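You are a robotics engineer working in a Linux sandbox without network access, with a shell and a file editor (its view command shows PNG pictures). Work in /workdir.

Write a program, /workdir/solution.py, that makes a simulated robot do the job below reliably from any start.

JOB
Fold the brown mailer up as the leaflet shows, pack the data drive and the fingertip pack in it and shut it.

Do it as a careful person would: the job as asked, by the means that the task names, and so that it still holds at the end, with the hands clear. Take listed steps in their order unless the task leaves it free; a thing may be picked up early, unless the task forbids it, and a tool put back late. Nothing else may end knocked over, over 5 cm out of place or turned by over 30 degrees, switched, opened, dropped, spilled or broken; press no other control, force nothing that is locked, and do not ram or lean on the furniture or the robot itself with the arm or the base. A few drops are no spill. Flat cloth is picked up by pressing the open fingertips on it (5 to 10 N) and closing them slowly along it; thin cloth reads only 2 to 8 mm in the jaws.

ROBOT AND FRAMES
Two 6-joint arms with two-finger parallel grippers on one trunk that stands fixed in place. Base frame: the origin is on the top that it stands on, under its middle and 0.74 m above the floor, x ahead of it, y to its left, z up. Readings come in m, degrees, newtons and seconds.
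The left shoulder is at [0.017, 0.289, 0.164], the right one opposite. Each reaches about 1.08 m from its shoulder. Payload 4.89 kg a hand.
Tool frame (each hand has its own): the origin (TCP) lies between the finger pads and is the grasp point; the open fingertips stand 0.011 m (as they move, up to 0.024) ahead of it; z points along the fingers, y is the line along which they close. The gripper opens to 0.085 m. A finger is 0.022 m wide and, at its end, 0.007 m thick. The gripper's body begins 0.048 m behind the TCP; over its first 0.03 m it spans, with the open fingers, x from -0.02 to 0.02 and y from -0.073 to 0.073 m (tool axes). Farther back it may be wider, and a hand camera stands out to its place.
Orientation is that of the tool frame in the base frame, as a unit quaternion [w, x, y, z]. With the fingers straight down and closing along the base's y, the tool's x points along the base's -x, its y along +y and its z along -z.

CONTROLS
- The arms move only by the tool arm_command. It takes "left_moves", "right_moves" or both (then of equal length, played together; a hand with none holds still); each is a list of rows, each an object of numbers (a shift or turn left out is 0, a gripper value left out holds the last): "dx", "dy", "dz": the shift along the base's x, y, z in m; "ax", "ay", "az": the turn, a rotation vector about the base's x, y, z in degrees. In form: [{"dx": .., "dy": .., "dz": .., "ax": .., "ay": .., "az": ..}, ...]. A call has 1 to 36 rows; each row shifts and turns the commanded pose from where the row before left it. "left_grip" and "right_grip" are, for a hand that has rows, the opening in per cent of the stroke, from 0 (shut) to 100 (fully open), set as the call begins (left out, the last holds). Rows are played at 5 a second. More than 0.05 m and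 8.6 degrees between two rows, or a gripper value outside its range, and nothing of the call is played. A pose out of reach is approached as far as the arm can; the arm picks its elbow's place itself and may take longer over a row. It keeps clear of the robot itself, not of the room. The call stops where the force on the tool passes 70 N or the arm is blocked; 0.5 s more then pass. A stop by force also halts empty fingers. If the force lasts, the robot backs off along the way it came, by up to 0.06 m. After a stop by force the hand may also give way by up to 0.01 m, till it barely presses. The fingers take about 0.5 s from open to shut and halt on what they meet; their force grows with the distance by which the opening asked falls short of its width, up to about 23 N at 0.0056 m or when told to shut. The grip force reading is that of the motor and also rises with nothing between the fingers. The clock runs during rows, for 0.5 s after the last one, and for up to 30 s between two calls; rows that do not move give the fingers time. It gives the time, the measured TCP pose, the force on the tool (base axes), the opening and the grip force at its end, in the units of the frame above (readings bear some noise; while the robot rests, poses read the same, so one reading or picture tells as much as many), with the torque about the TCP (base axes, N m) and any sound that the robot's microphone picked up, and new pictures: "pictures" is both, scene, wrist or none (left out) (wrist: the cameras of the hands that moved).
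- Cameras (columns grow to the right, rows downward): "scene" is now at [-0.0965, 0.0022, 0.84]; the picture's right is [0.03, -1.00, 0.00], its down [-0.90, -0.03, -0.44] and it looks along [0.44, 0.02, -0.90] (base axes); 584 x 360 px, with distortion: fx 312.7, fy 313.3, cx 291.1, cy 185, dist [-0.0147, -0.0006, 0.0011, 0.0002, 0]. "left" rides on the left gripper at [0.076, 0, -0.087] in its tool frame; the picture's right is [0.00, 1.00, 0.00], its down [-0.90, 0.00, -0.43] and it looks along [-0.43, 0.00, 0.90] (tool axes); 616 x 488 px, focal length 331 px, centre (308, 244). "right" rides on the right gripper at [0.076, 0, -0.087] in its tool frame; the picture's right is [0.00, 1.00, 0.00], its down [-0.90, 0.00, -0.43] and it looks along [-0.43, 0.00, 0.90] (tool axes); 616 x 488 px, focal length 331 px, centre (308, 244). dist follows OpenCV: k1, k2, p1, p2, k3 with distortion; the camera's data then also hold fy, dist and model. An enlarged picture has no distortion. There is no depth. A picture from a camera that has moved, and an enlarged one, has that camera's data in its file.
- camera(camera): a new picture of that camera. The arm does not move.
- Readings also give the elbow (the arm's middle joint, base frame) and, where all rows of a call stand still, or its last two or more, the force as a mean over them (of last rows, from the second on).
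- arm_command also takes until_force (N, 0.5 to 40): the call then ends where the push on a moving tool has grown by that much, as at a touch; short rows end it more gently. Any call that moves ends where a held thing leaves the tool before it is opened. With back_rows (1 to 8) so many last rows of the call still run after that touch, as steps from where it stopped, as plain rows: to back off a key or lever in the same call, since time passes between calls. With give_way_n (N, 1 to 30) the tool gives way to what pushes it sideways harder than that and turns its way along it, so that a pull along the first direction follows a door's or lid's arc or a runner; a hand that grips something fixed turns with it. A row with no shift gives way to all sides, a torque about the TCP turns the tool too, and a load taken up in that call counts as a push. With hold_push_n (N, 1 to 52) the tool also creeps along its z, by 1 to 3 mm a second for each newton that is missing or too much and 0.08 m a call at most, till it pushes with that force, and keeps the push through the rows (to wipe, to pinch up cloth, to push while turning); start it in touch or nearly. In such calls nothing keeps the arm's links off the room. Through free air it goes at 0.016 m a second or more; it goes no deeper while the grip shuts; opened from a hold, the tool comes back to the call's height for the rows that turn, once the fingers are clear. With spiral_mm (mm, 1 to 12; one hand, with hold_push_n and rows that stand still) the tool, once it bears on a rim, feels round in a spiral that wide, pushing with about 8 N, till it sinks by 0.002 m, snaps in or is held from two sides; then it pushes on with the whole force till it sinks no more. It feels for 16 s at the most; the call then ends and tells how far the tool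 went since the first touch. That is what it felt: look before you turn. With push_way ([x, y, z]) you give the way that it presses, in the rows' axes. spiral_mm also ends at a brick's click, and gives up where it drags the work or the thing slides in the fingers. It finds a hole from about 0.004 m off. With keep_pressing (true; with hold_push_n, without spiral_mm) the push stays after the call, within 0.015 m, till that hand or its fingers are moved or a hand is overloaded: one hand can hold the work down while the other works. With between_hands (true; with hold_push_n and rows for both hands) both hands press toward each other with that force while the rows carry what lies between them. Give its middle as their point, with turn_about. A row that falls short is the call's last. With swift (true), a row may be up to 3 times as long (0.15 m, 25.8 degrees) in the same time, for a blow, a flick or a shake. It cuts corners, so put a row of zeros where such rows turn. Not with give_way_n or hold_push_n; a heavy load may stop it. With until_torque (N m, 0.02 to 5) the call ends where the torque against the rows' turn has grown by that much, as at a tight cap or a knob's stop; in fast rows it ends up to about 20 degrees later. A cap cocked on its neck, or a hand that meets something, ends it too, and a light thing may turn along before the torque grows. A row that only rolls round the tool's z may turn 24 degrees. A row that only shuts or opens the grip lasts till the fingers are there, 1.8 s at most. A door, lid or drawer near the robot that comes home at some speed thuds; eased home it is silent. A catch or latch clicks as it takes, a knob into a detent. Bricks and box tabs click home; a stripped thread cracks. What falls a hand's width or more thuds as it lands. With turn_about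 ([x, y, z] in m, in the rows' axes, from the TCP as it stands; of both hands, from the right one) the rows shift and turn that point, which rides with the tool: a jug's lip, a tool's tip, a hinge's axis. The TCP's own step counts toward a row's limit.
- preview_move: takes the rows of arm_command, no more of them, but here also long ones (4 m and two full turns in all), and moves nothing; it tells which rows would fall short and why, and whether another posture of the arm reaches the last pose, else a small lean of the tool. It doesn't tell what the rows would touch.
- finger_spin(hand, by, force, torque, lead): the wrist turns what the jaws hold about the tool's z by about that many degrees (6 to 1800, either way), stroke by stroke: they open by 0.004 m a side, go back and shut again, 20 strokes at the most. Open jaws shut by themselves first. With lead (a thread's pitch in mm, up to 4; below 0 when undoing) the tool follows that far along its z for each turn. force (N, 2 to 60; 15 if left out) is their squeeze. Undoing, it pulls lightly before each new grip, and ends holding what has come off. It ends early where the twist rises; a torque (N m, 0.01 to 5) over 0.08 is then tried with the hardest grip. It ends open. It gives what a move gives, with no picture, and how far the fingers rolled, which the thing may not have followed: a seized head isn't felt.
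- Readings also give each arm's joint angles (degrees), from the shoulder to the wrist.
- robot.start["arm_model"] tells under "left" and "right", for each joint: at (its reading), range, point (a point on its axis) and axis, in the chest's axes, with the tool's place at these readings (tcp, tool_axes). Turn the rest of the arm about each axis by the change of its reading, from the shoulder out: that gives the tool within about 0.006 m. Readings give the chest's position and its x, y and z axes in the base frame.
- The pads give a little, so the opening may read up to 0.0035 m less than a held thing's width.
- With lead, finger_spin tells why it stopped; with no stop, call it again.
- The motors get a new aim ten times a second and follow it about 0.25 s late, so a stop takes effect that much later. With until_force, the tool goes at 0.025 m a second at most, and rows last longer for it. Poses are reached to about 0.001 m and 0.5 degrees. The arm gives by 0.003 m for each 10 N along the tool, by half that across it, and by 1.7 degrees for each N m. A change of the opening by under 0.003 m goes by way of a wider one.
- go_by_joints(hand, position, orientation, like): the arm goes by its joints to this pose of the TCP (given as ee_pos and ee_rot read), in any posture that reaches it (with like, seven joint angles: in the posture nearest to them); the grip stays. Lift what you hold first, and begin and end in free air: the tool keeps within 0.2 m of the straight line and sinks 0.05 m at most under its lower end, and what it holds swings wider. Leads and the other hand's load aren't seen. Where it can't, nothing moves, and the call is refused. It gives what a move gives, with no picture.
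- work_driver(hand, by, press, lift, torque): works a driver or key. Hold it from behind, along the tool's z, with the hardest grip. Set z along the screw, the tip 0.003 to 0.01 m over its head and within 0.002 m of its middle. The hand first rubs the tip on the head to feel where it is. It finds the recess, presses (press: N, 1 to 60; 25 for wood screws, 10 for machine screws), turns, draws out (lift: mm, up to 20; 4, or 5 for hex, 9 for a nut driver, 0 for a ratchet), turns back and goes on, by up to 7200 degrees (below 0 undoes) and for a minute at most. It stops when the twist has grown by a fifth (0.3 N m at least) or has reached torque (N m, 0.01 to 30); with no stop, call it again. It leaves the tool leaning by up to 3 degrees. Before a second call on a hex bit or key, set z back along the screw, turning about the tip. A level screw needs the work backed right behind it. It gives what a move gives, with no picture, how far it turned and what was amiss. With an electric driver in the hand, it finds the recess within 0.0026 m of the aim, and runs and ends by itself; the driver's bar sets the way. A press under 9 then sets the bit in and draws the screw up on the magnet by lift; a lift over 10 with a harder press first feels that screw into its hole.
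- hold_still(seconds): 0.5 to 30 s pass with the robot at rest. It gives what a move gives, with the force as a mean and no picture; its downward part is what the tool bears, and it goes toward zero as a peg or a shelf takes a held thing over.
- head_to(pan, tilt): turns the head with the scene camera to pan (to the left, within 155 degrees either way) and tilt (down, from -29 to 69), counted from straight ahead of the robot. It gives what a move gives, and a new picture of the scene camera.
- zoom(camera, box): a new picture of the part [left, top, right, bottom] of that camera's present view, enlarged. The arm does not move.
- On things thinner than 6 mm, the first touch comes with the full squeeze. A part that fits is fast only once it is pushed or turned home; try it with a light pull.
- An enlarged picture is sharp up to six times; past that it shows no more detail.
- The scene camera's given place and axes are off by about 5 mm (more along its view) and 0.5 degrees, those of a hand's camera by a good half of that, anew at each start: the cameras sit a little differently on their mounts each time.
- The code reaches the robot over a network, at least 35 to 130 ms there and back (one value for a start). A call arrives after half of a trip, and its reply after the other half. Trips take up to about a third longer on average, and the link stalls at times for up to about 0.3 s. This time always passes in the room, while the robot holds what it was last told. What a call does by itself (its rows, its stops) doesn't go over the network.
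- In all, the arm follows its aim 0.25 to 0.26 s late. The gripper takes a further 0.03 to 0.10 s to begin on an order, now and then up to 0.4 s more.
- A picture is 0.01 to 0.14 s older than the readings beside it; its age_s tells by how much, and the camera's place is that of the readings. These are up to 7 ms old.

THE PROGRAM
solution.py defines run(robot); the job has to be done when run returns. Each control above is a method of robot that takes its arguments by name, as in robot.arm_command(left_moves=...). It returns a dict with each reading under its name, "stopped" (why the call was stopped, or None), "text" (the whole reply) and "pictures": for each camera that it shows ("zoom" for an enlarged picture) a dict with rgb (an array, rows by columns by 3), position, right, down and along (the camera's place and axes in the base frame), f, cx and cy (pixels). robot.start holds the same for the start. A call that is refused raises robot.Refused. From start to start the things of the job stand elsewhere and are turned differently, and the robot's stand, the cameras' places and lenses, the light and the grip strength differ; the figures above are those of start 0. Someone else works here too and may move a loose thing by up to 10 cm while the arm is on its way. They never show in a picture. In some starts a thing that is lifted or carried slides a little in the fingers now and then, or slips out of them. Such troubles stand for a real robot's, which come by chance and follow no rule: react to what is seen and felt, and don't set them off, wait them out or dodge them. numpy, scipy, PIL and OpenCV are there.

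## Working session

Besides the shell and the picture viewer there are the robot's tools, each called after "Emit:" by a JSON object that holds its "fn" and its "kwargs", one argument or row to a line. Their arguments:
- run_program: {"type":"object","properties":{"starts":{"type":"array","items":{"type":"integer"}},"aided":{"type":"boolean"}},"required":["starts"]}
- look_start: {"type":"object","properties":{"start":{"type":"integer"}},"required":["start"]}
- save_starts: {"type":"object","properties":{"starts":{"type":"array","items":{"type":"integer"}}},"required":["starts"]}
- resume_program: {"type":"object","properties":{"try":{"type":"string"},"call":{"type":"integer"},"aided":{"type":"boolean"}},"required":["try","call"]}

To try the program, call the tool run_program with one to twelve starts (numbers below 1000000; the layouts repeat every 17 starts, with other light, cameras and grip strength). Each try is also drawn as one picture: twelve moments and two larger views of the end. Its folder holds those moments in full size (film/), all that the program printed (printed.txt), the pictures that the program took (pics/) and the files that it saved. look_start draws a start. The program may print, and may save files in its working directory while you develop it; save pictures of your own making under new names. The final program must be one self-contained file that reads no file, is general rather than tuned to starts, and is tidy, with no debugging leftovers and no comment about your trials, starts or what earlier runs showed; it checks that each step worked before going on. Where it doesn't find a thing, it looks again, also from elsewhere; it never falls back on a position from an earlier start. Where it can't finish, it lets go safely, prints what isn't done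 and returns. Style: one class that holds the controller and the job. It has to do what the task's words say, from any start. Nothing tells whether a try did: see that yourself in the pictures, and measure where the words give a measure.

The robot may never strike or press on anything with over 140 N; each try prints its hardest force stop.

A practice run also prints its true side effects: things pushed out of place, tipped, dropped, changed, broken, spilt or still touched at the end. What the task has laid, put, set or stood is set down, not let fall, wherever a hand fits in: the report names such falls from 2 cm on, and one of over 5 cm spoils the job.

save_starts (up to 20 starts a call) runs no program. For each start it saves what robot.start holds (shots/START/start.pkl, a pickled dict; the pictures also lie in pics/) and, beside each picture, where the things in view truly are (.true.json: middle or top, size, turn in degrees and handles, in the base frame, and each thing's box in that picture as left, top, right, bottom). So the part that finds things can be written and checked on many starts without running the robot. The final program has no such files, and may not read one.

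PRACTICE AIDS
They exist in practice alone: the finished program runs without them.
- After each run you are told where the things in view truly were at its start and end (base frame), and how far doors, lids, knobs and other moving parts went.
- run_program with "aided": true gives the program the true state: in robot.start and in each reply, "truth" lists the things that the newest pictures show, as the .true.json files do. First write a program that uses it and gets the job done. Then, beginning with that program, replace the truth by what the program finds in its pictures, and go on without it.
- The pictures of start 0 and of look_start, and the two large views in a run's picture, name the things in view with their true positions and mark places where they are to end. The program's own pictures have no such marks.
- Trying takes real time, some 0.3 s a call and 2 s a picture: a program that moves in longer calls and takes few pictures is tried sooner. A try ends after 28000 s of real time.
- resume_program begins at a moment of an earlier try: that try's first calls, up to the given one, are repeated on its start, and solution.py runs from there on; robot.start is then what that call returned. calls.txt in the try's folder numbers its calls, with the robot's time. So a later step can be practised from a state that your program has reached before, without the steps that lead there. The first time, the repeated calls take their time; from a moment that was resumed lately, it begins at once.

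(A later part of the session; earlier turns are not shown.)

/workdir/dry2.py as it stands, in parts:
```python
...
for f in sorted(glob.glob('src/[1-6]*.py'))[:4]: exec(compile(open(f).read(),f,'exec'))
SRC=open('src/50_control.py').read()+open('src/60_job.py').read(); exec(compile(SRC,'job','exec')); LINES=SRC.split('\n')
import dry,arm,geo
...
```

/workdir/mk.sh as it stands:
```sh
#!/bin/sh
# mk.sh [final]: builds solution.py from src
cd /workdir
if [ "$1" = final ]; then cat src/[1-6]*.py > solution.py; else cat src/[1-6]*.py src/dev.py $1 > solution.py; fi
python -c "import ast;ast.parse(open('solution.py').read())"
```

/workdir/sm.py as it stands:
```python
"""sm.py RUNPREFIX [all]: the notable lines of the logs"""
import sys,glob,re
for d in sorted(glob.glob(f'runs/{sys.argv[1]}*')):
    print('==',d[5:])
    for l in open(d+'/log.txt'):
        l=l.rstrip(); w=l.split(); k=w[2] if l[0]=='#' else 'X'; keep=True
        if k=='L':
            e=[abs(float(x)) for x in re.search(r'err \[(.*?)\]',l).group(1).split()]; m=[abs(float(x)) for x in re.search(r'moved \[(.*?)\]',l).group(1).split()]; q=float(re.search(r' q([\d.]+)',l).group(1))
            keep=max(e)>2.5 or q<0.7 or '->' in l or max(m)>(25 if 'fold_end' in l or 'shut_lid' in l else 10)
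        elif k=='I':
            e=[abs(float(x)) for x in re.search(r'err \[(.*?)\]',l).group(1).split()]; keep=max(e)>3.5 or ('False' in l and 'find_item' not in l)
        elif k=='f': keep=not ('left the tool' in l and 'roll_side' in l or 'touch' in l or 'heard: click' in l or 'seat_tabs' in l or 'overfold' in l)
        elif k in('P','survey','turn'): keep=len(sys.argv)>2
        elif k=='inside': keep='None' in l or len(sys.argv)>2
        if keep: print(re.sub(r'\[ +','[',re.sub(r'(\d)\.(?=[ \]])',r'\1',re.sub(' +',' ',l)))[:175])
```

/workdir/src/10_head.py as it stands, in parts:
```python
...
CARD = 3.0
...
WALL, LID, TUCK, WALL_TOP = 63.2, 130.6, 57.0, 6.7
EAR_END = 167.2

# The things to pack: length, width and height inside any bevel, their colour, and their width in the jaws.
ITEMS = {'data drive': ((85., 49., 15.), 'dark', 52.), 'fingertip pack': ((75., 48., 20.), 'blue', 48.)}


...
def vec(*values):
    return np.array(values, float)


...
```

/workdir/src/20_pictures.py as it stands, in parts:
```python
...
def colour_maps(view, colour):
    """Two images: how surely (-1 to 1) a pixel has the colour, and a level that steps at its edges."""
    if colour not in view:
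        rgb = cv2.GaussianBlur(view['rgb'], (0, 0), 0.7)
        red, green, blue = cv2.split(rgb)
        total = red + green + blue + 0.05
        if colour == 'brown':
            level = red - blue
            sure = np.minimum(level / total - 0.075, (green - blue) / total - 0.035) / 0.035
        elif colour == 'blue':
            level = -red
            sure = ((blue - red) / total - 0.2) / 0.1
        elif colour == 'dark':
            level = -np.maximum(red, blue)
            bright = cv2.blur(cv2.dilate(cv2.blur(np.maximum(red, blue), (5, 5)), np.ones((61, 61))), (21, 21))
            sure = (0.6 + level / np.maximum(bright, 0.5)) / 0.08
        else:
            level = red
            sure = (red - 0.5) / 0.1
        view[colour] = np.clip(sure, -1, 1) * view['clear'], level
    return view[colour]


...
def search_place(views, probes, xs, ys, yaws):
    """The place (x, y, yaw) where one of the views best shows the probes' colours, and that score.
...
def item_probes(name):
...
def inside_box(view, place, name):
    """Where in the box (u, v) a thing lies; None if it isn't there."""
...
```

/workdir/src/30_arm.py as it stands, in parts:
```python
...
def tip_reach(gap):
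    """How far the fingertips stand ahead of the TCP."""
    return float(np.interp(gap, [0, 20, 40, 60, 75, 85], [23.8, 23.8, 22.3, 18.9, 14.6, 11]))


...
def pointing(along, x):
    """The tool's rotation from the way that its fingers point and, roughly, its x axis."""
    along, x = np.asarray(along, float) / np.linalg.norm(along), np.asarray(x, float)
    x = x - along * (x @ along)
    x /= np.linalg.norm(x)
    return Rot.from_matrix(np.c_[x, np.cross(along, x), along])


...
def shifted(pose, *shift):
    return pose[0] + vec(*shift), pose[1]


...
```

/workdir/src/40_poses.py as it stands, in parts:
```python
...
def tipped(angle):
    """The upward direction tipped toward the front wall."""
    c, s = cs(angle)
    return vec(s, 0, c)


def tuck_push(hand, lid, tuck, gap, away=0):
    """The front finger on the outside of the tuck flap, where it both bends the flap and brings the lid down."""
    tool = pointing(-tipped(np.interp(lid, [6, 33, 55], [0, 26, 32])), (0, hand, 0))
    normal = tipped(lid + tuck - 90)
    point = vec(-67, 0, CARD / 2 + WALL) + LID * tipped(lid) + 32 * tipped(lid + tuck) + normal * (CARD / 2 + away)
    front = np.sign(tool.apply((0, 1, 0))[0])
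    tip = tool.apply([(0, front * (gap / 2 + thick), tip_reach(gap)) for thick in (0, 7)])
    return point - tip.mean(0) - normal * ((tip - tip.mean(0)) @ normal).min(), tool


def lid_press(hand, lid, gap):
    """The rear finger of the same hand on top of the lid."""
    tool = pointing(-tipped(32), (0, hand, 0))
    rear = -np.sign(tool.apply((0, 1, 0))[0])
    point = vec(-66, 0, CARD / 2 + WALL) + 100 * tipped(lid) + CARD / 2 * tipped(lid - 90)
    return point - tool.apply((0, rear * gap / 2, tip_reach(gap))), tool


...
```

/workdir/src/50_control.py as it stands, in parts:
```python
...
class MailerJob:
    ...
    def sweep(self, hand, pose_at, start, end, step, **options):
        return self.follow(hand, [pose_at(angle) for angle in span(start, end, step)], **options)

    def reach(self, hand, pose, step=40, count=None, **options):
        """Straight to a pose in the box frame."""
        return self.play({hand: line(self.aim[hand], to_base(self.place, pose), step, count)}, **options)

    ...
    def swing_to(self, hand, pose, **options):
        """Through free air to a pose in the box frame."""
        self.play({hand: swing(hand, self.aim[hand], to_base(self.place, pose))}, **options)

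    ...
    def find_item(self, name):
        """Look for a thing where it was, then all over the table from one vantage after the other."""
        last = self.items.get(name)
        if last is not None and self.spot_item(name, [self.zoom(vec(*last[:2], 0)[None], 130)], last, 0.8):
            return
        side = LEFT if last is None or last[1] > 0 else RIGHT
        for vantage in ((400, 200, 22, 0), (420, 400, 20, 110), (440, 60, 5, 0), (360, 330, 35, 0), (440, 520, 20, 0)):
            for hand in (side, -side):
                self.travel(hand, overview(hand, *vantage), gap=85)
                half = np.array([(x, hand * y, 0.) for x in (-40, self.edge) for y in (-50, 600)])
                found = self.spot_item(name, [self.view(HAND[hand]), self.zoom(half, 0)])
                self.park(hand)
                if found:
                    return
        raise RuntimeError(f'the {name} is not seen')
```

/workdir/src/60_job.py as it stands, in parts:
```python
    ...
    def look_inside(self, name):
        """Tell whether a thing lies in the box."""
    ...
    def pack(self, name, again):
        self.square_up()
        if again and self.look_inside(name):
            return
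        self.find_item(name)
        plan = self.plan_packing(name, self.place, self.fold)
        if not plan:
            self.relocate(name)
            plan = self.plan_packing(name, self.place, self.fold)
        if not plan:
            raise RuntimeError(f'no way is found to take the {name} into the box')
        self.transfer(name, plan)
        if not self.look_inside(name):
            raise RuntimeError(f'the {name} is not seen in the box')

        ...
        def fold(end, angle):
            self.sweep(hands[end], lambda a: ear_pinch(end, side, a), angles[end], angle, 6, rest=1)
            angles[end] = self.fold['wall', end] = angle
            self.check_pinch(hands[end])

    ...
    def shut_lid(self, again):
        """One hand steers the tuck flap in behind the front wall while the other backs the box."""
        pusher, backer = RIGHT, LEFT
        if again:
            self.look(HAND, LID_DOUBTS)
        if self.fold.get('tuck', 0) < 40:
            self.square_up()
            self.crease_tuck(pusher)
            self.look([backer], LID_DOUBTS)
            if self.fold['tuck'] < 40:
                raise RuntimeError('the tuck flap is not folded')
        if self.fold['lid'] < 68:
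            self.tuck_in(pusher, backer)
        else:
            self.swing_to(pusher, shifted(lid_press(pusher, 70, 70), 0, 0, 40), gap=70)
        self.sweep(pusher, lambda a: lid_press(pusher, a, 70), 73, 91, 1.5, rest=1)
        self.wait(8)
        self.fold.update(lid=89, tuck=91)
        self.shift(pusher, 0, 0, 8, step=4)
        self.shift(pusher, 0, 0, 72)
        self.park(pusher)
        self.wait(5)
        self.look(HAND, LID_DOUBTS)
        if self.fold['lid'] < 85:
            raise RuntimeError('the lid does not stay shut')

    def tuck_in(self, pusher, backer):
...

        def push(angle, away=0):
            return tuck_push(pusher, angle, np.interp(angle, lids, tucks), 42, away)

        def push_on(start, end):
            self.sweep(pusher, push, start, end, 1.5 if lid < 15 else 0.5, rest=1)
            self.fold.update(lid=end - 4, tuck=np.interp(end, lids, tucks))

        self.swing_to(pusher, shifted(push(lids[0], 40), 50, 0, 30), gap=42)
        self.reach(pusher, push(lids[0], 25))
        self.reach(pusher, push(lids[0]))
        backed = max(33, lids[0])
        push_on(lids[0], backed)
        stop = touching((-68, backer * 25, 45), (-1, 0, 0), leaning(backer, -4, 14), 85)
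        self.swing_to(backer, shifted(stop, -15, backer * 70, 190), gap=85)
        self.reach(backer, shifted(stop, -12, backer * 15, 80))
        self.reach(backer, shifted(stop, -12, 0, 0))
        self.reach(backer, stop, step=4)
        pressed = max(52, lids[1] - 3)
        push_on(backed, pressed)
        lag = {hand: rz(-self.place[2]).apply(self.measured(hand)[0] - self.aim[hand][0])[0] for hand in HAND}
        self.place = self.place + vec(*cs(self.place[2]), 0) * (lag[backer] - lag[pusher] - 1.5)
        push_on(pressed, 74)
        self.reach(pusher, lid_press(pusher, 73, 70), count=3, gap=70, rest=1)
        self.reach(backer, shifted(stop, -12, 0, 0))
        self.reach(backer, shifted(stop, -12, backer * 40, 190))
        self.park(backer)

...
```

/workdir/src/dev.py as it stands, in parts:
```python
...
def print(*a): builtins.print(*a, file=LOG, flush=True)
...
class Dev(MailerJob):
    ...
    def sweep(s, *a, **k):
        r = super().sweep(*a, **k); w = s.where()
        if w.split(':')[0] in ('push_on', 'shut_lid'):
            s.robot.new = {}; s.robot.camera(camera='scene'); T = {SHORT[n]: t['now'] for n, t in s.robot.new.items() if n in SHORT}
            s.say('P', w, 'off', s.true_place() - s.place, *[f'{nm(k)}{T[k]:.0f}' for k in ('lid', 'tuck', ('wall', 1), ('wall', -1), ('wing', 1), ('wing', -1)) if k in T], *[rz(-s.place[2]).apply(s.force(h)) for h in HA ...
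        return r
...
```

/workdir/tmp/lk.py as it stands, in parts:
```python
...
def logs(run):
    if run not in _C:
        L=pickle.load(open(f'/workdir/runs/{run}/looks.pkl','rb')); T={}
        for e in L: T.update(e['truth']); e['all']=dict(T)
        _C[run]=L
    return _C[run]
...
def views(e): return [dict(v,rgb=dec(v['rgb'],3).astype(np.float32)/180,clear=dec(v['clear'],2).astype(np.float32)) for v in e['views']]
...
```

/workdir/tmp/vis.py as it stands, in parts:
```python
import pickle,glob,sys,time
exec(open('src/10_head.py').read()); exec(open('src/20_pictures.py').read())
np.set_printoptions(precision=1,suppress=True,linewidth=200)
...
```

```bash
cd /workdir && python - <<'EOF'
import re
def sub(f,a,b):
    s=open(f).read(); assert s.count(a)==1,(f,a,s.count(a)); open(f,'w').write(s.replace(a,b))
sub('src/20_pictures.py',"sure = ((blue - red) / total - 0.2) / 0.1","sure = ((blue - red) / np.clip(total, 0.7, 1.2) - 0.14) / 0.08")
sub('src/40_poses.py','''def lid_press(hand, lid, gap):
    """The rear finger of the same hand on top of the lid."""
    tool = pointing(-tipped(32), (0, hand, 0))
    rear = -np.sign(tool.apply((0, 1, 0))[0])
    point = vec(-66, 0, CARD / 2 + WALL) + 100 * tipped(lid) + CARD / 2 * tipped(lid - 90)
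    return point - tool.apply((0, rear * gap / 2, tip_reach(gap))), tool
''','''def lid_press(hand, lid):
    """The rear finger of the same hand on top of the lid, while the front one swings clear of the flap."""
    tool = pointing(-tipped(np.interp(lid, [73, 81, 91], [32, 4, -6])), (0, hand, 0))
    rear = -np.sign(tool.apply((0, 1, 0))[0])
    point = vec(-66, 0, CARD / 2 + WALL) + np.interp(lid, [73, 81], [92, 100]) * tipped(lid) + CARD / 2 * tipped(lid - 90)
    return point - tool.apply((0, rear * LID_GAP / 2, tip_reach(LID_GAP))), tool
''')
sub('src/40_poses.py','def tuck_push(hand, lid, tuck, gap, away=0):','def tuck_push(hand, lid, tuck, away=0):')
sub('src/40_poses.py','tip = tool.apply([(0, front * (gap / 2 + thick), tip_reach(gap)) for thick in (0, 7)])','tip = tool.apply([(0, front * (LID_GAP / 2 + thick), tip_reach(LID_GAP)) for thick in (0, 7)])')
sub('src/10_head.py','EAR_END = 167.2\n','EAR_END = 167.2\n\n# The opening of the jaws that puts one finger on the tuck flap and the other over the lid.\nLID_GAP = 42\n')
sub('src/60_job.py','''            self.swing_to(pusher, shifted(lid_press(pusher, 70, 70), 0, 0, 40), gap=70)
        self.sweep(pusher, lambda a: lid_press(pusher, a, 70), 73, 91, 1.5, rest=1)
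''','''            self.swing_to(pusher, shifted(lid_press(pusher, 81), 0, 0, 60), gap=LID_GAP)
            self.reach(pusher, lid_press(pusher, 81), step=5)
        self.sweep(pusher, lambda a: lid_press(pusher, a), 81, 91, 1.2, rest=1)
''')
sub('src/60_job.py','np.interp(angle, lids, tucks), 42, away)','np.interp(angle, lids, tucks), away)')
sub('src/60_job.py','50, 0, 30), gap=42)','50, 0, 30), gap=LID_GAP)')
sub('src/60_job.py','        self.reach(pusher, lid_press(pusher, 73, 70), count=3, gap=70, rest=1)\n','        self.sweep(pusher, lambda a: lid_press(pusher, a), 73.5, 81, 0.7, rest=1)\n        self.fold.update(lid=80, tuck=96)\n')
sub('src/60_job.py','''        if again and self.look_inside(name):
            return
        self.find_item(name)
''','''        if again:
            if self.look_inside(name):
                return
            self.find_item(name)
''')
sub('src/50_control.py','''        for vantage in ((400, 200, 22, 0), (420, 400, 20, 110), (440, 60, 5, 0), (360, 330, 35, 0), (440, 520, 20, 0)):
            for hand in (side, -side):
''','''        vantages = [(400, 200, 22, 0), (440, 520, 20, 0), (420, 400, 20, 110), (440, 60, 5, 0), (360, 330, 35, 0)]
        if last is not None and abs(last[1]) > 380:
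            vantages.insert(0, vantages.pop(1))
        for vantage in vantages:
            for hand in (side, -side):
''')
sub('src/dev.py',"('push_on', 'shut_lid')","('push_on', 'shut_lid', 'tuck_in')")
EOF
FAST= python dry2.py 4 11 2>&1 | cut -c1-250
cat > tmp/it.py <<'EOF'
exec(open('tmp/lk.py').read().split("if __name__")[0])
for run in ['041_start4','041_start9','041_start11','041_start12']:
  for e in logs(run):
    if e['kind']=='item' and e['name']=='fingertip pack':
        t=e['all']['fingertip pack']; p=vec(t['centre'][0]*1000,t['centre'][1]*1000,t['yaw']); o=[]
        for v in views(e):
            pl,sc=search_place([v],item_probes(e['name']),np.arange(-50,438,6),np.arange(-660,661,6),np.arange(-90,90,10))
            o.append(f"{v['camera'][0]} {sc:.2f} {np.linalg.norm(pl[:2]-p[:2]):.0f}")
        print(run[4:],e['call'],o)
    if e['kind']=='inside': print(run[4:],e['call'],'inside',[inside_box(views(e)[-1],e['place'],n) for n in ITEMS])
EOF
python tmp/it.py
```

```text
4 438 [297. 178. -30.] side 1 y -30 way []; d:R(10, 0, 0)t0->[ 300. -405.    0.]; d:R(25, 180, 0)t0->[271. -35.   0.]; f:L(25, 180, 0)t180->[271.  35.   0.] 242 calls 619s cpu 21 
     fold_wing:698 ['left hits tuck', 'right hits tuck']
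11 338 [170.  -1. -11.] side 1 y -90 way ['f']; f:L(25, 180, 0)t180->[276. 405.   0.]; d:R(25, 0, 0)t180->[239. -35.   0.]; f:L(25, 180, 0)t0->[239.  35.   0.] 241 calls 609s cpu 19 
     fold_wing:698 ['left hits tuck', 'right hits tuck']
start4 9 ['l 0.22 476', 'r 0.22 668', 's 0.28 883']
start4 13 ['l 0.39 20', 's 0.35 137']
start4 17 ['r 0.12 391', 's 0.32 904']
start4 21 ['l 0.70 7', 's 0.35 155']
start4 25 ['r 0.26 652', 's 0.23 861']
start4 29 ['l 0.12 203', 's 0.35 112']
start4 33 ['r 0.13 313', 's 0.21 890']
start4 37 ['l 1.00 1', 's 0.35 155']
start4 251 inside [array([ -5., -38.]), None]
start4 255 ['s 0.28 73']
start4 258 ['l 0.42 20', 's 0.34 102']
start4 262 ['r 0.14 840', 's 0.32 904']
start4 266 ['l 0.77 7', 's 0.36 155']
start4 272 ['l 0.92 1', 's 0.40 7']
start4 283 inside [array([ -5., -35.]), None]
start4 284 ['s 0.29 85']
start4 287 ['l 0.41 20', 's 0.34 102']
start4 291 ['r 0.12 411', 's 0.31 904']
start4 295 ['l 0.80 7', 's 0.36 155']
start4 301 ['l 0.91 1', 's 0.38 12']
start4 312 inside [array([ -4., -36.]), None]
start4 313 ['s 0.29 85']
start4 316 ['l 0.37 20', 's 0.35 108']
start4 320 ['r 0.12 414', 's 0.33 904']
start4 324 ['l 0.72 7', 's 0.36 155']
start4 328 ['r 0.23 652', 's 0.23 861']
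start4 332 ['l 0.12 203', 's 0.35 112']
start4 336 ['r 0.13 315', 's 0.21 890']
start4 340 ['l 1.00 1', 's 0.35 155']
start4 345 ['l 1.00 1', 's 0.40 7']
start4 357 inside [array([ -5., -34.]), array([-7., 35.])]
start9 9 ['l 0.77 5', 'r 0.22 377', 's 0.60 4']
start9 14 ['s 0.72 4']
start9 17 ['l 0.58 10', 's 0.81 4']
start9 22 ['l 0.92 4', 's 0.72 12']
start9 33 ['s 0.80 3']
start9 36 ['l 1.00 3', 's 0.99 8']
start9 231 inside [array([ -7., -35.]), None]
start9 235 ['s 0.80 3']
start9 238 ['l 0.99 3', 's 0.99 8']
start9 244 ['l 0.70 3', 's 0.66 3']
start9 257 inside [array([ -8., -27.]), array([-8., 35.])]
start11 9 ['l 0.22 277', 'r 0.22 410', 's 0.79 8']
start11 14 ['s 1.00 1']
start11 19 ['l 1.00 1', 's 0.53 8']
start11 31 ['s 0.62 5']
start11 34 ['l 1.00 2', 's 1.00 2']
start11 232 inside [None, None]
start11 256 inside [None, None]
start11 277 inside [array([ -1., -35.]), None]
start11 281 ['s 0.62 5']
start11 284 ['l 1.00 2', 's 1.00 2']
start11 290 ['l 0.66 4', 's 0.48 5']
start11 303 inside [array([ -1., -31.]), array([-6., 37.])]
start12 9 ['l 0.95 5', 'r 0.62 28', 's 0.66 4']
start12 57 ['s 0.23 59']
start12 60 ['l 0.88 5', 's 0.92 5']
start12 65 ['r 0.76 10', 's 0.56 4']
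start12 76 ['s 0.78 5']
start12 79 ['l 0.98 4', 's 1.00 4']
start12 272 inside [array([  2., -36.]), None]
start12 276 ['s 0.77 5']
start12 279 ['l 0.95 4', 's 1.00 4']
start12 285 ['l 0.76 5', 's 0.69 4']
start12 298 inside [array([  2., -32.]), array([-8., 31.])]
```

```bash
cd /workdir && ./mk.sh
```

```text
(no output)
```

Emit:
{"fn": "run_program", "kwargs": {
  "starts": [34,35,36,37],
  "aided": true
}}

```text
start 34: the program ran to its end; ended at 669 s after 303 calls; force stops 0; side effects: none; picture: runs/042_start34/film.png
truly, at the start (base frame, m): brown mailer middle [0.309, -0.043, 0.002], turned 115.0 degrees; data drive middle [0.298, -0.397, 0.008], turned 86.0 degrees; brown mailer inside top [0.305, -0.045, 0.003], turned 115.0 degrees; fingertip pack middle [0.193, 0.295, 0.01], turned -58.0 degrees; brown mailer front wall middle [0.397, -0.001, 0.002], turned to 0.0 degrees (shut 90.0, open 0.0); brown mailer left inner wall middle [0.398, -0.232, 0.002], turned to 0.0 degrees (shut 90.0, open 0.0); brown mailer right front ear middle [0.338, 0.12, 0.002], turned to -0.0 degrees (shut 90.0, open 0.0); brown mailer left wall top middle [0.383, -0.201, 0.002], turned to 0.0 degrees (shut 90.0, open 0.0); brown mailer left front ear middle [0.454, -0.124, 0.002], turned to -0.0 degrees (shut 90.0, open 0.0); brown mailer left outer wall middle [0.368, -0.17, 0.002], turned to 0.0 degrees (shut 90.0, open 0.0); brown mailer right outer wall middle [0.249, 0.083, 0.002], turned to 0.0 degrees (shut 90.0, open 0.0); brown mailer right wall top middle [0.234, 0.115, 0.002], turned to 0.0 degrees (shut 90.0, open 0.0); brown mailer right inner wall middle [0.219, 0.146, 0.002], turned to 0.0 degrees (shut 90.0, open 0.0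)
truly, at the end (base frame, m): brown mailer middle [0.302, 0.002, 0.002], turned 90.0 degrees; brown mailer left wall top middle [0.301, -0.103, 0.065], turned to 90.6 degrees (shut 90.0, open 0.0); brown mailer right wall top middle [0.303, 0.107, 0.064], turned to 94.3 degrees (shut 90.0, open 0.0); brown mailer left outer wall middle [0.301, -0.107, 0.033], turned to 89.6 degrees (shut 90.0, open 0.0); brown mailer right outer wall middle [0.303, 0.11, 0.033], turned to 89.6 degrees (shut 90.0, open 0.0); brown mailer left lid wing middle [0.302, -0.094, 0.04], turned to 93.2 degrees (shut 90.0, open 0.0); brown mailer left inner wall middle [0.301, -0.099, 0.033], turned to 88.7 degrees (shut 90.0, open 0.0); brown mailer right lid wing middle [0.304, 0.097, 0.04], turned to 93.7 degrees (shut 90.0, open 0.0); brown mailer right inner wall middle [0.303, 0.103, 0.033], turned to 85.0 degrees (shut 90.0, open 0.0); brown mailer tuck flap middle [0.366, 0.001, 0.034], turned to 89.9 degrees (shut 90.0, open 0.0); brown mailer lid middle [0.302, 0.002, 0.063], turned to 89.7 degrees (shut 90.0, open 0.0); brown mailer front wall middle [0.369, 0.001, 0.033], turned to 88.4 degrees (shut 90.0, open 0.0); brown mailer back wall middle [0.236, 0.002, 0.033], turned to 91.2 degrees (shut 90.0, open 0.0)
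truly, parts that move: brown mailer front wall turns from 90 (shut) to 0 (open) degrees: 0 at the start, -0.8 to 134 on the way, 88.4 at the end; brown mailer left inner wall turns from 90 (shut) to 0 (open) degrees: 0 at the start, 0 to 109.1 on the way, 88.7 at the end; brown mailer right front ear turns from 90 (shut) to 0 (open) degrees: -0 at the start, -0 to 150.5 on the way, 89.6 at the end; brown mailer left wall top turns from 90 (shut) to 0 (open) degrees: 0 at the start, -0.1 to 99.3 on the way, 90.6 at the end; brown mailer left front ear turns from 90 (shut) to 0 (open) degrees: -0 at the start, -2.8 to 154.7 on the way, 89.6 at the end; brown mailer left outer wall turns from 90 (shut) to 0 (open) degrees: 0 at the start, -2.4 to 90.4 on the way, 89.6 at the end; brown mailer right outer wall turns from 90 (shut) to 0 (open) degrees: 0 at the start, -1 to 90.4 on the way, 89.6 at the end; brown mailer right wall top turns from 90 (shut) to 0 (open) degrees: 0 at the start, 0 to 98.6 on the way, 94.3 at the end

start 35: the program ran to its end; ended at 751 s after 344 calls; force stops 0; side effects: none; picture: runs/042_start35/film.png
truly, at the start (base frame, m): brown mailer middle [0.269, 0.108, 0.002], turned 76.0 degrees; data drive middle [0.294, -0.283, 0.008], turned 77.0 degrees; brown mailer inside top [0.265, 0.109, 0.003], turned 76.0 degrees; fingertip pack middle [0.216, 0.434, 0.01], turned -118.0 degrees; brown mailer front wall middle [0.364, 0.084, 0.002], turned to 0.0 degrees (shut 90.0, open 0.0); brown mailer left front ear middle [0.33, -0.046, 0.002], turned to -0.0 degrees (shut 90.0, open 0.0); brown mailer right front ear middle [0.396, 0.215, 0.002], turned to -0.0 degrees (shut 90.0, open 0.0); brown mailer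 left outer wall middle [0.235, -0.027, 0.002], turned to 0.0 degrees (shut 90.0, open 0.0); brown mailer left wall top middle [0.226, -0.061, 0.002], turned to 0.0 degrees (shut 90.0, open 0.0); brown mailer left inner wall middle [0.218, -0.094, 0.002], turned to 0.0 degrees (shut 90.0, open 0.0); brown mailer right outer wall middle [0.303, 0.244, 0.002], turned to 0.0 degrees (shut 90.0, open 0.0); brown mailer right wall top middle [0.312, 0.278, 0.002], turned to 0.0 degrees (shut 90.0, open 0.0); brown mailer back wall middle [0.174, 0.133, 0.002], turned to -0.0 degrees (shut 90.0, open 0.0); brown mailer left back ear middle [0.142, 0.002, 0.002], turned to 0.0 degrees (shut 90.0, open 0.0); brown mailer right inner wall middle [0.32, 0.311, 0.002], turned to 0.0 degrees (shut 90.0, open 0.0); brown mailer right back ear middle [0.208, 0.263, 0.002], turned to 0.0 degrees (shut 90.0, open 0.0)
truly, at the end (base frame, m): brown mailer middle [0.292, -0.001, 0.002], turned 90.0 degrees; brown mailer left wall top middle [0.292, -0.107, 0.064], turned to 91.5 degrees (shut 90.0, open 0.0); brown mailer right wall top middle [0.292, 0.104, 0.065], turned to 90.7 degrees (shut 90.0, open 0.0); brown mailer left outer wall middle [0.292, -0.11, 0.033], turned to 89.6 degrees (shut 90.0, open 0.0); brown mailer right outer wall middle [0.292, 0.107, 0.033], turned to 89.6 degrees (shut 90.0, open 0.0); brown mailer left lid wing middle [0.293, -0.097, 0.04], turned to 92.8 degrees (shut 90.0, open 0.0); brown mailer left inner wall middle [0.292, -0.103, 0.033], turned to 87.8 degrees (shut 90.0, open 0.0); brown mailer right lid wing middle [0.293, 0.094, 0.04], turned to 93.0 degrees (shut 90.0, open 0.0); brown mailer right inner wall middle [0.292, 0.1, 0.033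], turned to 88.6 degrees (shut 90.0, open 0.0); brown mailer tuck flap middle [0.356, -0.001, 0.034], turned to 89.8 degrees (shut 90.0, open 0.0); brown mailer front wall middle [0.359, -0.001, 0.033], turned to 88.5 degrees (shut 90.0, open 0.0); brown mailer lid middle [0.292, -0.001, 0.063], turned to 89.8 degrees (shut 90.0, open 0.0); brown mailer back wall middle [0.226, -0.001, 0.033], turned to 91.2 degrees (shut 90.0, open 0.0)
truly, parts that move: brown mailer front wall turns from 90 (shut) to 0 (open) degrees: 0 at the start, -0.9 to 133.5 on the way, 88.5 at the end; brown mailer left front ear turns from 90 (shut) to 0 (open) degrees: -0 at the start, -0 to 151.8 on the way, 89.6 at the end; brown mailer right front ear turns from 90 (shut) to 0 (open) degrees: -0 at the start, -3 to 154.5 on the way, 89.6 at the end; brown mailer left outer wall turns from 90 (shut) to 0 (open) degrees: 0 at the start, 0 to 90.4 on the way, 89.6 at the end; brown mailer left wall top turns from 90 (shut) to 0 (open) degrees: 0 at the start, 0 to 99 on the way, 91.5 at the end; brown mailer left inner wall turns from 90 (shut) to 0 (open) degrees: 0 at the start, 0 to 107.4 on the way, 87.8 at the end; brown mailer right outer wall turns from 90 (shut) to 0 (open) degrees: 0 at the start, -3.4 to 90.4 on the way, 89.6 at the end; brown mailer right wall top turns from 90 (shut) to 0 (open) degrees: 0 at the start, 0 to 98.4 on the way, 90.7 at the end

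start 36: the program ran to its end; ended at 772 s after 357 calls; force stops 0; side effects: pressed on wall front with the arm or base; picture: runs/042_start36/film.png
truly, at the start (base frame, m): brown mailer middle [0.278, -0.135, 0.002], turned 64.0 degrees; brown mailer inside top [0.274, -0.133, 0.003], turned 64.0 degrees; fingertip pack middle [0.318, 0.262, 0.01], turned 113.0 degrees; brown mailer right front ear middle [0.424, -0.056, 0.002], turned to -0.0 degrees (shut 90.0, open 0.0); brown mailer right inner wall middle [0.369, 0.053, 0.002], turned to 0.0 degrees (shut 90.0, open 0.0); brown mailer right wall top middle [0.354, 0.022, 0.002], turned to 0.0 degrees (shut 90.0, open 0.0); brown mailer right outer wall middle [0.339, -0.009, 0.002], turned to 0.0 degrees (shut 90.0, open 0.0); brown mailer front wall middle [0.366, -0.178, 0.002], turned to 0.0 degrees (shut 90.0, open 0.0); brown mailer right back ear middle [0.25, 0.029, 0.002], turned to 0.0 degrees (shut 90.0, open 0.0); piece of cord middle [0.034, -0.684, 0.003]; brown mailer back wall middle [0.19, -0.092, 0.002], turned to -0.0 degrees (shut 90.0, open 0.0)
truly, at the end (base frame, m): brown mailer middle [0.252, 0.005, 0.002], turned 91.0 degrees; data drive middle [0.249, -0.029, 0.011], turned 0.0 degrees; brown mailer inside top [0.248, 0.004, 0.003], turned 91.0 degrees; fingertip pack middle [0.256, 0.044, 0.013], turned -179.0 degrees; brown mailer right lid wing middle [0.221, 0.099, 0.125], turned to 94.5 degrees (shut 90.0, open 0.0); brown mailer left lid wing middle [0.224, -0.092, 0.125], turned to 92.0 degrees (shut 90.0, open 0.0); brown mailer right wall top middle [0.25, 0.11, 0.064], turned to 92.7 degrees (shut 90.0, open 0.0); brown mailer left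 wall top middle [0.254, -0.101, 0.065], turned to 89.3 degrees (shut 90.0, open 0.0); brown mailer right outer wall middle [0.25, 0.113, 0.033], turned to 89.6 degrees (shut 90.0, open 0.0); brown mailer left outer wall middle [0.254, -0.104, 0.033], turned to 89.6 degrees (shut 90.0, open 0.0); brown mailer right inner wall middle [0.25, 0.106, 0.033], turned to 86.7 degrees (shut 90.0, open 0.0); brown mailer left inner wall middle [0.254, -0.097, 0.034], turned to 90.0 degrees (shut 90.0, open 0.0); brown mailer tuck flap middle [0.238, 0.004, 0.2], turned to 61.2 degrees (shut 90.0, open 0.0); brown mailer front wall middle [0.319, 0.006, 0.033], turned to 88.3 degrees (shut 90.0, open 0.0); brown mailer lid middle [0.199, 0.004, 0.128], turned to 9.8 degrees (shut 90.0, open 0.0)
truly, parts that move: brown mailer right front ear turns from 90 (shut) to 0 (open) degrees: -0 at the start, -0 to 149.3 on the way, 89.6 at the end; brown mailer right inner wall turns from 90 (shut) to 0 (open) degrees: 0 at the start, 0 to 109 on the way, 86.7 at the end; brown mailer right wall top turns from 90 (shut) to 0 (open) degrees: 0 at the start, 0 to 98.7 on the way, 92.7 at the end; brown mailer right outer wall turns from 90 (shut) to 0 (open) degrees: 0 at the start, -0.1 to 90.4 on the way, 89.6 at the end; brown mailer front wall turns from 90 (shut) to 0 (open) degrees: 0 at the start, -1 to 134.3 on the way, 88.3 at the end; brown mailer right back ear turns from 90 (shut) to 0 (open) degrees: 0 at the start, -35.2 to 152.4 on the way, 89.6 at the end; brown mailer back wall turns from 90 (shut) to 0 (open) degrees: -0 at the start, -0.1 to 149.9 on the way, 91.1 at the end; brown mailer left front ear turns from 90 (shut) to 0 (open) degrees: -0 at the start, -3.3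 to 152.6 on the way, 89.6 at the end

start 37: the program ran to its end; ended at 668 s after 301 calls; force stops 0; side effects: none; picture: runs/042_start37/film.png
truly, at the start (base frame, m): brown mailer middle [0.184, -0.084, 0.002], turned 80.0 degrees; data drive middle [0.236, -0.417, 0.008], turned 20.0 degrees; brown mailer inside top [0.18, -0.083, 0.003], turned 80.0 degrees; fingertip pack middle [0.13, 0.278, 0.01], turned 111.0 degrees; brown mailer right front ear middle [0.303, 0.032, 0.002], turned to -0.0 degrees (shut 90.0, open 0.0)
truly, at the end (base frame, m): brown mailer middle [0.262, 0.0, 0.002], turned 90.0 degrees; brown mailer right wall top middle [0.263, 0.105, 0.064], turned to 92.8 degrees (shut 90.0, open 0.0); brown mailer left wall top middle [0.262, -0.105, 0.065], turned to 89.4 degrees (shut 90.0, open 0.0); brown mailer right outer wall middle [0.263, 0.109, 0.033], turned to 89.6 degrees (shut 90.0, open 0.0); brown mailer left outer wall middle [0.262, -0.108, 0.033], turned to 89.6 degrees (shut 90.0, open 0.0); brown mailer right lid wing middle [0.264, 0.096, 0.039], turned to 93.2 degrees (shut 90.0, open 0.0); brown mailer left lid wing middle [0.263, -0.095, 0.039], turned to 93.8 degrees (shut 90.0, open 0.0); brown mailer right inner wall middle [0.263, 0.102, 0.033], turned to 86.5 degrees (shut 90.0, open 0.0); brown mailer left inner wall middle [0.262, -0.101, 0.034], turned to 90.0 degrees (shut 90.0, open 0.0); brown mailer front wall middle [0.33, 0.0, 0.033], turned to 88.3 degrees (shut 90.0, open 0.0); brown mailer tuck flap middle [0.326, 0.0, 0.033], turned to 89.4 degrees (shut 90.0, open 0.0); brown mailer lid middle [0.262, 0.0, 0.063], turned to 90.2 degrees (shut 90.0, open 0.0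)
truly, parts that move: brown mailer right front ear turns from 90 (shut) to 0 (open) degrees: -0 at the start, -5.4 to 152.6 on the way, 89.6 at the end; brown mailer front wall turns from 90 (shut) to 0 (open) degrees: 0 at the start, 0 to 134.5 on the way, 88.3 at the end; brown mailer left front ear turns from 90 (shut) to 0 (open) degrees: -0 at the start, -0.1 to 149.3 on the way, 89.6 at the end; brown mailer right inner wall turns from 90 (shut) to 0 (open) degrees: 0 at the start, 0 to 107.8 on the way, 86.5 at the end; brown mailer right wall top turns from 90 (shut) to 0 (open) degrees: 0 at the start, -0.1 to 98.8 on the way, 92.8 at the end; brown mailer right outer wall turns from 90 (shut) to 0 (open) degrees: 0 at the start, -1.9 to 90.4 on the way, 89.6 at the end; brown mailer left outer wall turns from 90 (shut) to 0 (open) degrees: 0 at the start, -1.2 to 90.4 on the way, 89.6 at the end; brown mailer left wall top turns from 90 (shut) to 0 (open) degrees: 0 at the start, 0 to 98.7 on the way, 89.4 at the end
```

```bash
cd /workdir; python sm.py 042 | cut -c1-200; for r in 34 35 37; do grep -E " P " runs/042_start$r/log.txt | sed -E 's/ +/ /g' | cut -c1-130 | tail -3; done
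```

```text
== 042_start34
#60 137s L close_side:1403 [354 -0 50] moved [0 -0 0] err [-1 2 0] q0.84 FW89 BW81 be+-16 BW->75
#179 411s transfer data -1 (30, 180, 0) 180 [271 -34 -0]
#200 459s transfer fing 1 (25, 180, 0) 0 [272 36 -0]
#288 640s f tuck_in:1525 stopped in row 10 (right hand): the held thing left the tool
The mailer is folded, packed and shut.
#303 669s end cpu 60
== 042_start35
#34 70s transfer fing 1 (45, 0, 0) 0 [300 405 0]
#49 94s I find_item:1026 fing True true [300 405 -180] err [-0 -6 0] tilt 0 z 0.01
#220 484s transfer data -1 (25, 180, 0) 0 [270 -38 0]
#241 535s transfer fing 1 (25, 180, 0) 0 [270 31 0]
#329 721s f tuck_in:1525 stopped in row 10 (right hand): the held thing left the tool
The mailer is folded, packed and shut.
#344 751s end cpu 58
== 042_start36
#186 422s transfer data -1 (25, 180, 0) 0 [269 -33 -0]
#191 434s I transfer:1101 data True true [295 -452 24] err [6 2 1] tilt 0 z 0.008
#207 472s transfer fing 1 (25, 180, 0) 0 [269 37 -0]
While packing the fingertip pack: the fingertip pack is not where it was
#223 510s inside fing None (array([334., 269., 10]), 134.0, 0)
#224 510s transfer fing 1 (25, 180, 0) 0 [269 37 -0]
#304 676s f tuck_in:1516 the left upper arm leant on something, up to 100 N | hardest press of base, trunk or arm so far: 39 N | stopped in row 11 (left hand): the arm was blo
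While shutting the lid: stopped in row 11 (left hand): the arm was blocked; the commanded pose is now the measured one
#305 678s f clear_hands:914 hardest press of base, trunk or arm so far: 39 N
#306 679s f clear_hands:917 the left upper arm leant on something, up to 68 N | hardest press of base, trunk or arm so far: 67 N | stopped in row 2 (left hand): the arm was bl
#307 680s f clear_hands:919 hardest press of base, trunk or arm so far: 67 N
#308 682s f clear_hands:914 hardest press of base, trunk or arm so far: 67 N
#309 682s f clear_hands:917 hardest press of base, trunk or arm so far: 67 N
#310 685s f park:903 hardest press of base, trunk or arm so far: 67 N
#311 688s f park:903 hardest press of base, trunk or arm so far: 67 N
#315 699s f tuck_in:1510 hardest press of base, trunk or arm so far: 67 N
#316 700s f tuck_in:1511 hardest press of base, trunk or arm so far: 67 N
#317 701s f tuck_in:1512 hardest press of base, trunk or arm so far: 67 N
#318 703s f push_on:1507 hardest press of base, trunk or arm so far: 67 N
#320 705s f tuck_in:1516 the left upper arm leant on something, up to 137 N | hardest press of base, trunk or arm so far: 97 N | stopped in row 11 (left hand): the arm was blo
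While shutting the lid: stopped in row 11 (left hand): the arm was blocked (upper arm on something outside); the commanded pose is now the measured one
#321 707s f clear_hands:914 the left upper arm leant on something, up to 42 N | hardest press of base, trunk or arm so far: 97 N
#322 708s f clear_hands:917 the left upper arm leant on something, up to 39 N | hardest press of base, trunk or arm so far: 97 N | stopped in row 2 (left hand): the arm was bl
#323 709s f clear_hands:919 hardest press of base, trunk or arm so far: 97 N
#324 711s f clear_hands:914 hardest press of base, trunk or arm so far: 97 N
#325 712s f clear_hands:917 hardest press of base, trunk or arm so far: 97 N
#326 714s f park:903 hardest press of base, trunk or arm so far: 97 N
#327 717s f park:903 hardest press of base, trunk or arm so far: 97 N
#331 727s f tuck_in:1510 hardest press of base, trunk or arm so far: 97 N
#332 728s f tuck_in:1511 hardest press of base, trunk or arm so far: 97 N
#333 729s f tuck_in:1512 hardest press of base, trunk or arm so far: 97 N
#334 731s f push_on:1507 hardest press of base, trunk or arm so far: 97 N
#336 734s f tuck_in:1516 the left upper arm leant on something, up to 119 N | hardest press of base, trunk or arm so far: 97 N | stopped in row 11 (left hand): the arm was blo
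While shutting the lid: stopped in row 11 (left hand): the arm was blocked (upper arm on something outside); the commanded pose is now the measured one
#337 736s f clear_hands:914 hardest press of base, trunk or arm so far: 97 N
#338 737s f clear_hands:917 hardest press of base, trunk or arm so far: 97 N
#339 738s f clear_hands:914 hardest press of base, trunk or arm so far: 97 N
#340 739s f clear_hands:917 hardest press of base, trunk or arm so far: 97 N
#341 742s f park:903 hardest press of base, trunk or arm so far: 97 N
#342 745s f park:903 hardest press of base, trunk or arm so far: 97 N
#346 755s f tuck_in:1510 hardest press of base, trunk or arm so far: 97 N
#347 756s f tuck_in:1511 hardest press of base, trunk or arm so far: 97 N
#348 757s f tuck_in:1512 r[3 -1 3] g42 hardest press of base, trunk or arm so far: 97 N
#349 759s f push_on:1507 hardest press of base, trunk or arm so far: 97 N
#351 762s f tuck_in:1516 the left upper arm leant on something, up to 251 N | hardest press of base, trunk or arm so far: 209 N | stopped in row 12 (left hand): the arm was bl
While shutting the lid: stopped in row 12 (left hand): the arm was blocked (upper arm on something outside); the commanded pose is now the measured one
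#352 764s f clear_hands:914 hardest press of base, trunk or arm so far: 209 N
#353 764s f clear_hands:917 hardest press of base, trunk or arm so far: 209 N
#354 766s f clear_hands:914 hardest press of base, trunk or arm so far: 209 N
#355 767s f clear_hands:917 hardest press of base, trunk or arm so far: 209 N
#356 770s f park:903 hardest press of base, trunk or arm so far: 209 N
#357 772s f park:903 hardest press of base, trunk or arm so far: 209 N
Not done: shutting the lid
#357 772s end cpu 80
== 042_start37
#61 142s L close_side:1403 [256 -0 -50] moved [2 -0 -0] err [-1 -1 -0] q0.69 FW89 BW81
#179 415s transfer data -1 (25, 180, 0) 0 [237 -36 -0]
#184 428s I transfer:1101 data True true [236 -417 20] err [7 4 -0] tilt 0 z 0.008
#200 467s transfer fing 1 (25, 0, 0) 0 [238 34 -0]
#286 637s f tuck_in:1525 stopped in row 9 (right hand): the held thing left the tool
The mailer is folded, packed and shut.
#301 667s end cpu 57
#287 638s P push_on:1507 off [ 4. -0. -0.] lid69 tuck115 FW88 BW91 W+94 W-93 [-3. -1. 2.] [6. 1. 4.]
#290 641s P tuck_in:1525 off [ 9. 1. -0.] lid78 tuck99 FW88 BW91 W+94 W-93 [ 0. 0. -0.] [ 1. -0. 2.]
#295 649s P shut_lid:1485 off [ 9. 1. -0.] lid90 tuck90 FW88 BW91 W+94 W-93 [-0. -0. 0.] [ 0. -0. 1.]
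#328 718s P push_on:1507 off [5. 1. 0.] lid70 tuck115 FW88 BW91 W+93 W-93 [-2. 0. 1.] [ 6. -1. 4.]
#331 722s P tuck_in:1525 off [8. 2. 0.] lid78 tuck99 FW88 BW91 W+93 W-93 [ 0. -0. 0.] [ 0. 0. -1.]
#336 731s P shut_lid:1485 off [8. 2. 0.] lid90 tuck90 FW88 BW91 W+93 W-93 [ 0. 0. -0.] [-0. 0. 2.]
#285 634s P push_on:1507 off [ 4. 1. -0.] lid68 tuck116 FW88 BW91 W+93 W-94 [-2. 0. 2.] [ 4. -1. 5.]
#288 639s P tuck_in:1525 off [ 6. 1. -0.] lid78 tuck98 FW88 BW91 W+93 W-94 [ 0. -1. -0.] [-0. -0. 1.]
#293 647s P shut_lid:1485 off [ 6. 1. -0.] lid90 tuck89 FW88 BW91 W+93 W-94 [ 0. -0. 0.] [0. 0. 0.]
```

View /workdir/runs/042_start36/film.png

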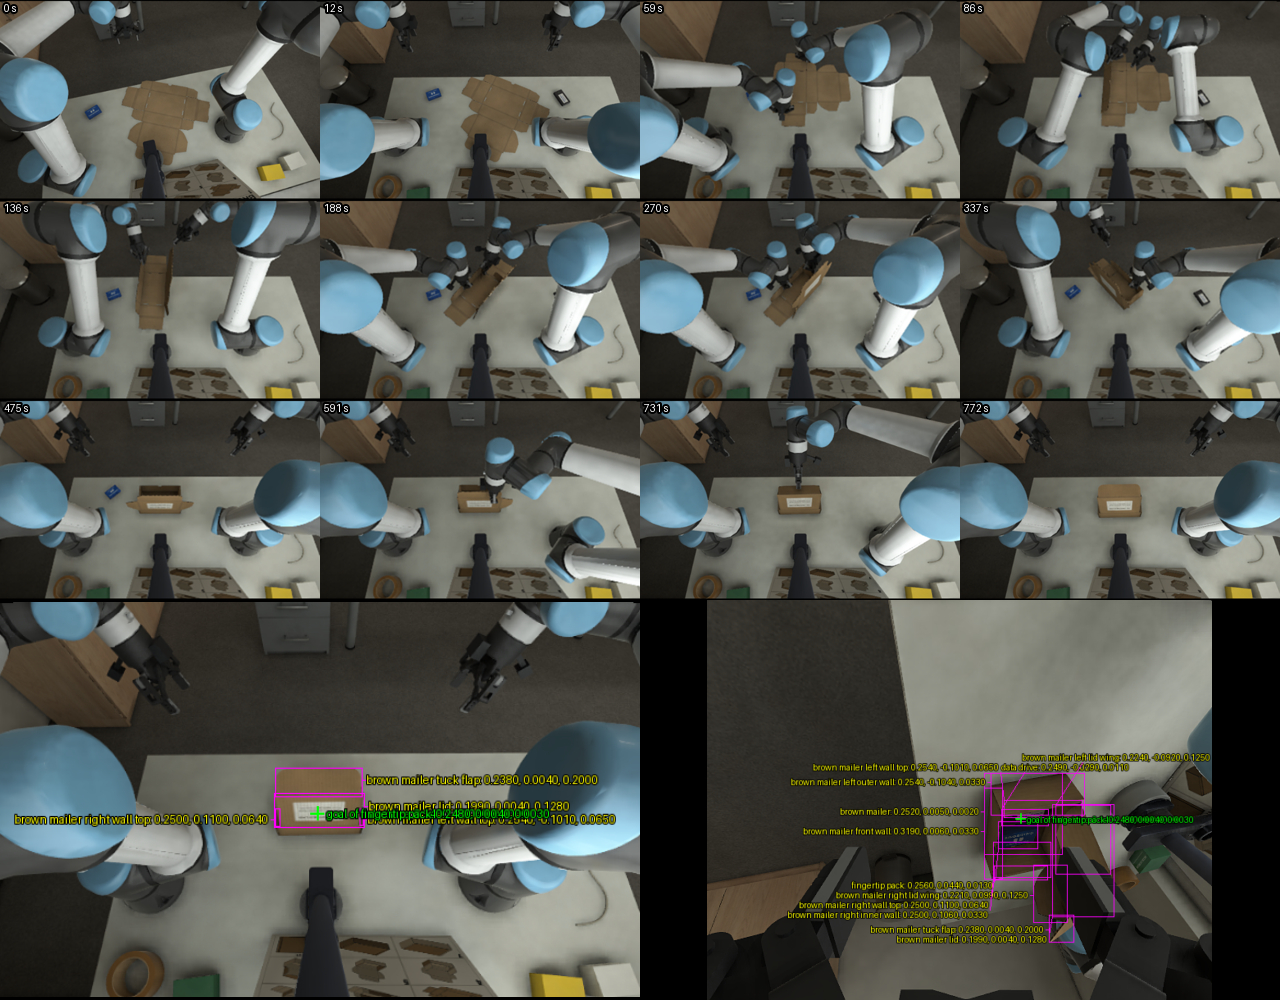

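```bash
cd /workdir; grep -E "^#30[3-6]" runs/042_start36/log.txt | cut -c1-400; head -c 600 runs/042_start36/calls.txt; sed -n 303,307p runs/042_start36/calls.txt | cut -c1-400; ls runs/042_start36 runs/042_start36/film; ls shots | tr '\n' ' '; cat runs/042_start36/printed.txt | tail -5
```

```text
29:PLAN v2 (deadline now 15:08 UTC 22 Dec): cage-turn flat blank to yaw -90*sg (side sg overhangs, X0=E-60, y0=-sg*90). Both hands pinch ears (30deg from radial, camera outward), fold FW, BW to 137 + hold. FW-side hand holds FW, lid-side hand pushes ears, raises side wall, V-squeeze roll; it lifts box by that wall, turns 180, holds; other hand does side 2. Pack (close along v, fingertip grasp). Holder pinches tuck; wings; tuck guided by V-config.
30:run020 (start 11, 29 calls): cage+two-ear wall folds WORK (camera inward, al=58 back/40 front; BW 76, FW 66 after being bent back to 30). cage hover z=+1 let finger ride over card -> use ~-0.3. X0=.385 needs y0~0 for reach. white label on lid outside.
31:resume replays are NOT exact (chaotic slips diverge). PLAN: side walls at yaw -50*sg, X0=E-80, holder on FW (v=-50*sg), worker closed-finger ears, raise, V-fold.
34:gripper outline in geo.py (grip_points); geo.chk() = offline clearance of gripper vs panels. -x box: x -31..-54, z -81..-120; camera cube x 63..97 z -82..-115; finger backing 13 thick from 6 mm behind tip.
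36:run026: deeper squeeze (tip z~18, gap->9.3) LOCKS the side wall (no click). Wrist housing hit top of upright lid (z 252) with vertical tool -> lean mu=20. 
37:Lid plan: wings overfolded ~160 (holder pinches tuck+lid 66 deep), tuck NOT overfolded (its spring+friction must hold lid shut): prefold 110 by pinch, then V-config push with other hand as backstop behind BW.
#303 674s P push_on:1507 off [ 1.  0. -0.] lid24 tuck91 FW88 BW91 W+94 W-92 [ 0. -0.  0.] [ 1. -0.  3.]
#304 676s f tuck_in:1516 the left upper arm leant on something, up to 100 N | hardest press of base, trunk or arm so far: 39 N | stopped in row 11 (left hand): the arm was blo
#305 678s f clear_hands:914 hardest press of base, trunk or arm so far: 39 N
#306 679s f clear_hands:917 the left upper arm leant on something, up to 68 N | hardest press of base, trunk or arm so far: 67 N | stopped in row 2 (left hand): the arm was block
1 1.3 s head_to
2 6.3 s arm_command
3 6.4 s camera
4 6.6 s camera
5 11.4 s arm_command
6 11.5 s camera
7 11.6 s camera
8 11.8 s camera
9 11.9 s zoom
10 24.7 s arm_command
11 24.8 s camera
12 24.9 s camera
13 25.0 s zoom
14 31.5 s arm_command
15 31.6 s camera
16 31.6 s camera
17 31.7 s zoom
18 33.3 s arm_command
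19 34.7 s arm_command
20 36.5 s arm_command
21 38.6 s arm_command
22 41.1 s arm_command
23 43.3 s arm_command
24 45.5 s arm_command
25 47.6 s arm_command
26 49.8 s arm_command
27 52.0 s arm_command
28 54.2 s arm_command
29 56.6 s arm_command
30 58.8 s arm_command
31 59.6 s arm_command
3303 673.7 s camera
304 676.4 s arm_command
305 677.6 s arm_command
306 679.3 s arm_command
307 680.1 s arm_command
runs/042_start36:
calls.txt
film
film.png
log.txt
looks.pkl
pics
printed.txt
solution.py
states.pkl

runs/042_start36/film:
00_0s.png
01_12s.png
02_59s.png
03_86s.png
04_136s.png
05_188s.png
06_270s.png
07_337s.png
08_475s.png
09_591s.png
10_731s.png
11_772s.png
0 1 10 11 12 13 14 15 16 2 3 4 5 6 7 8 9 
```

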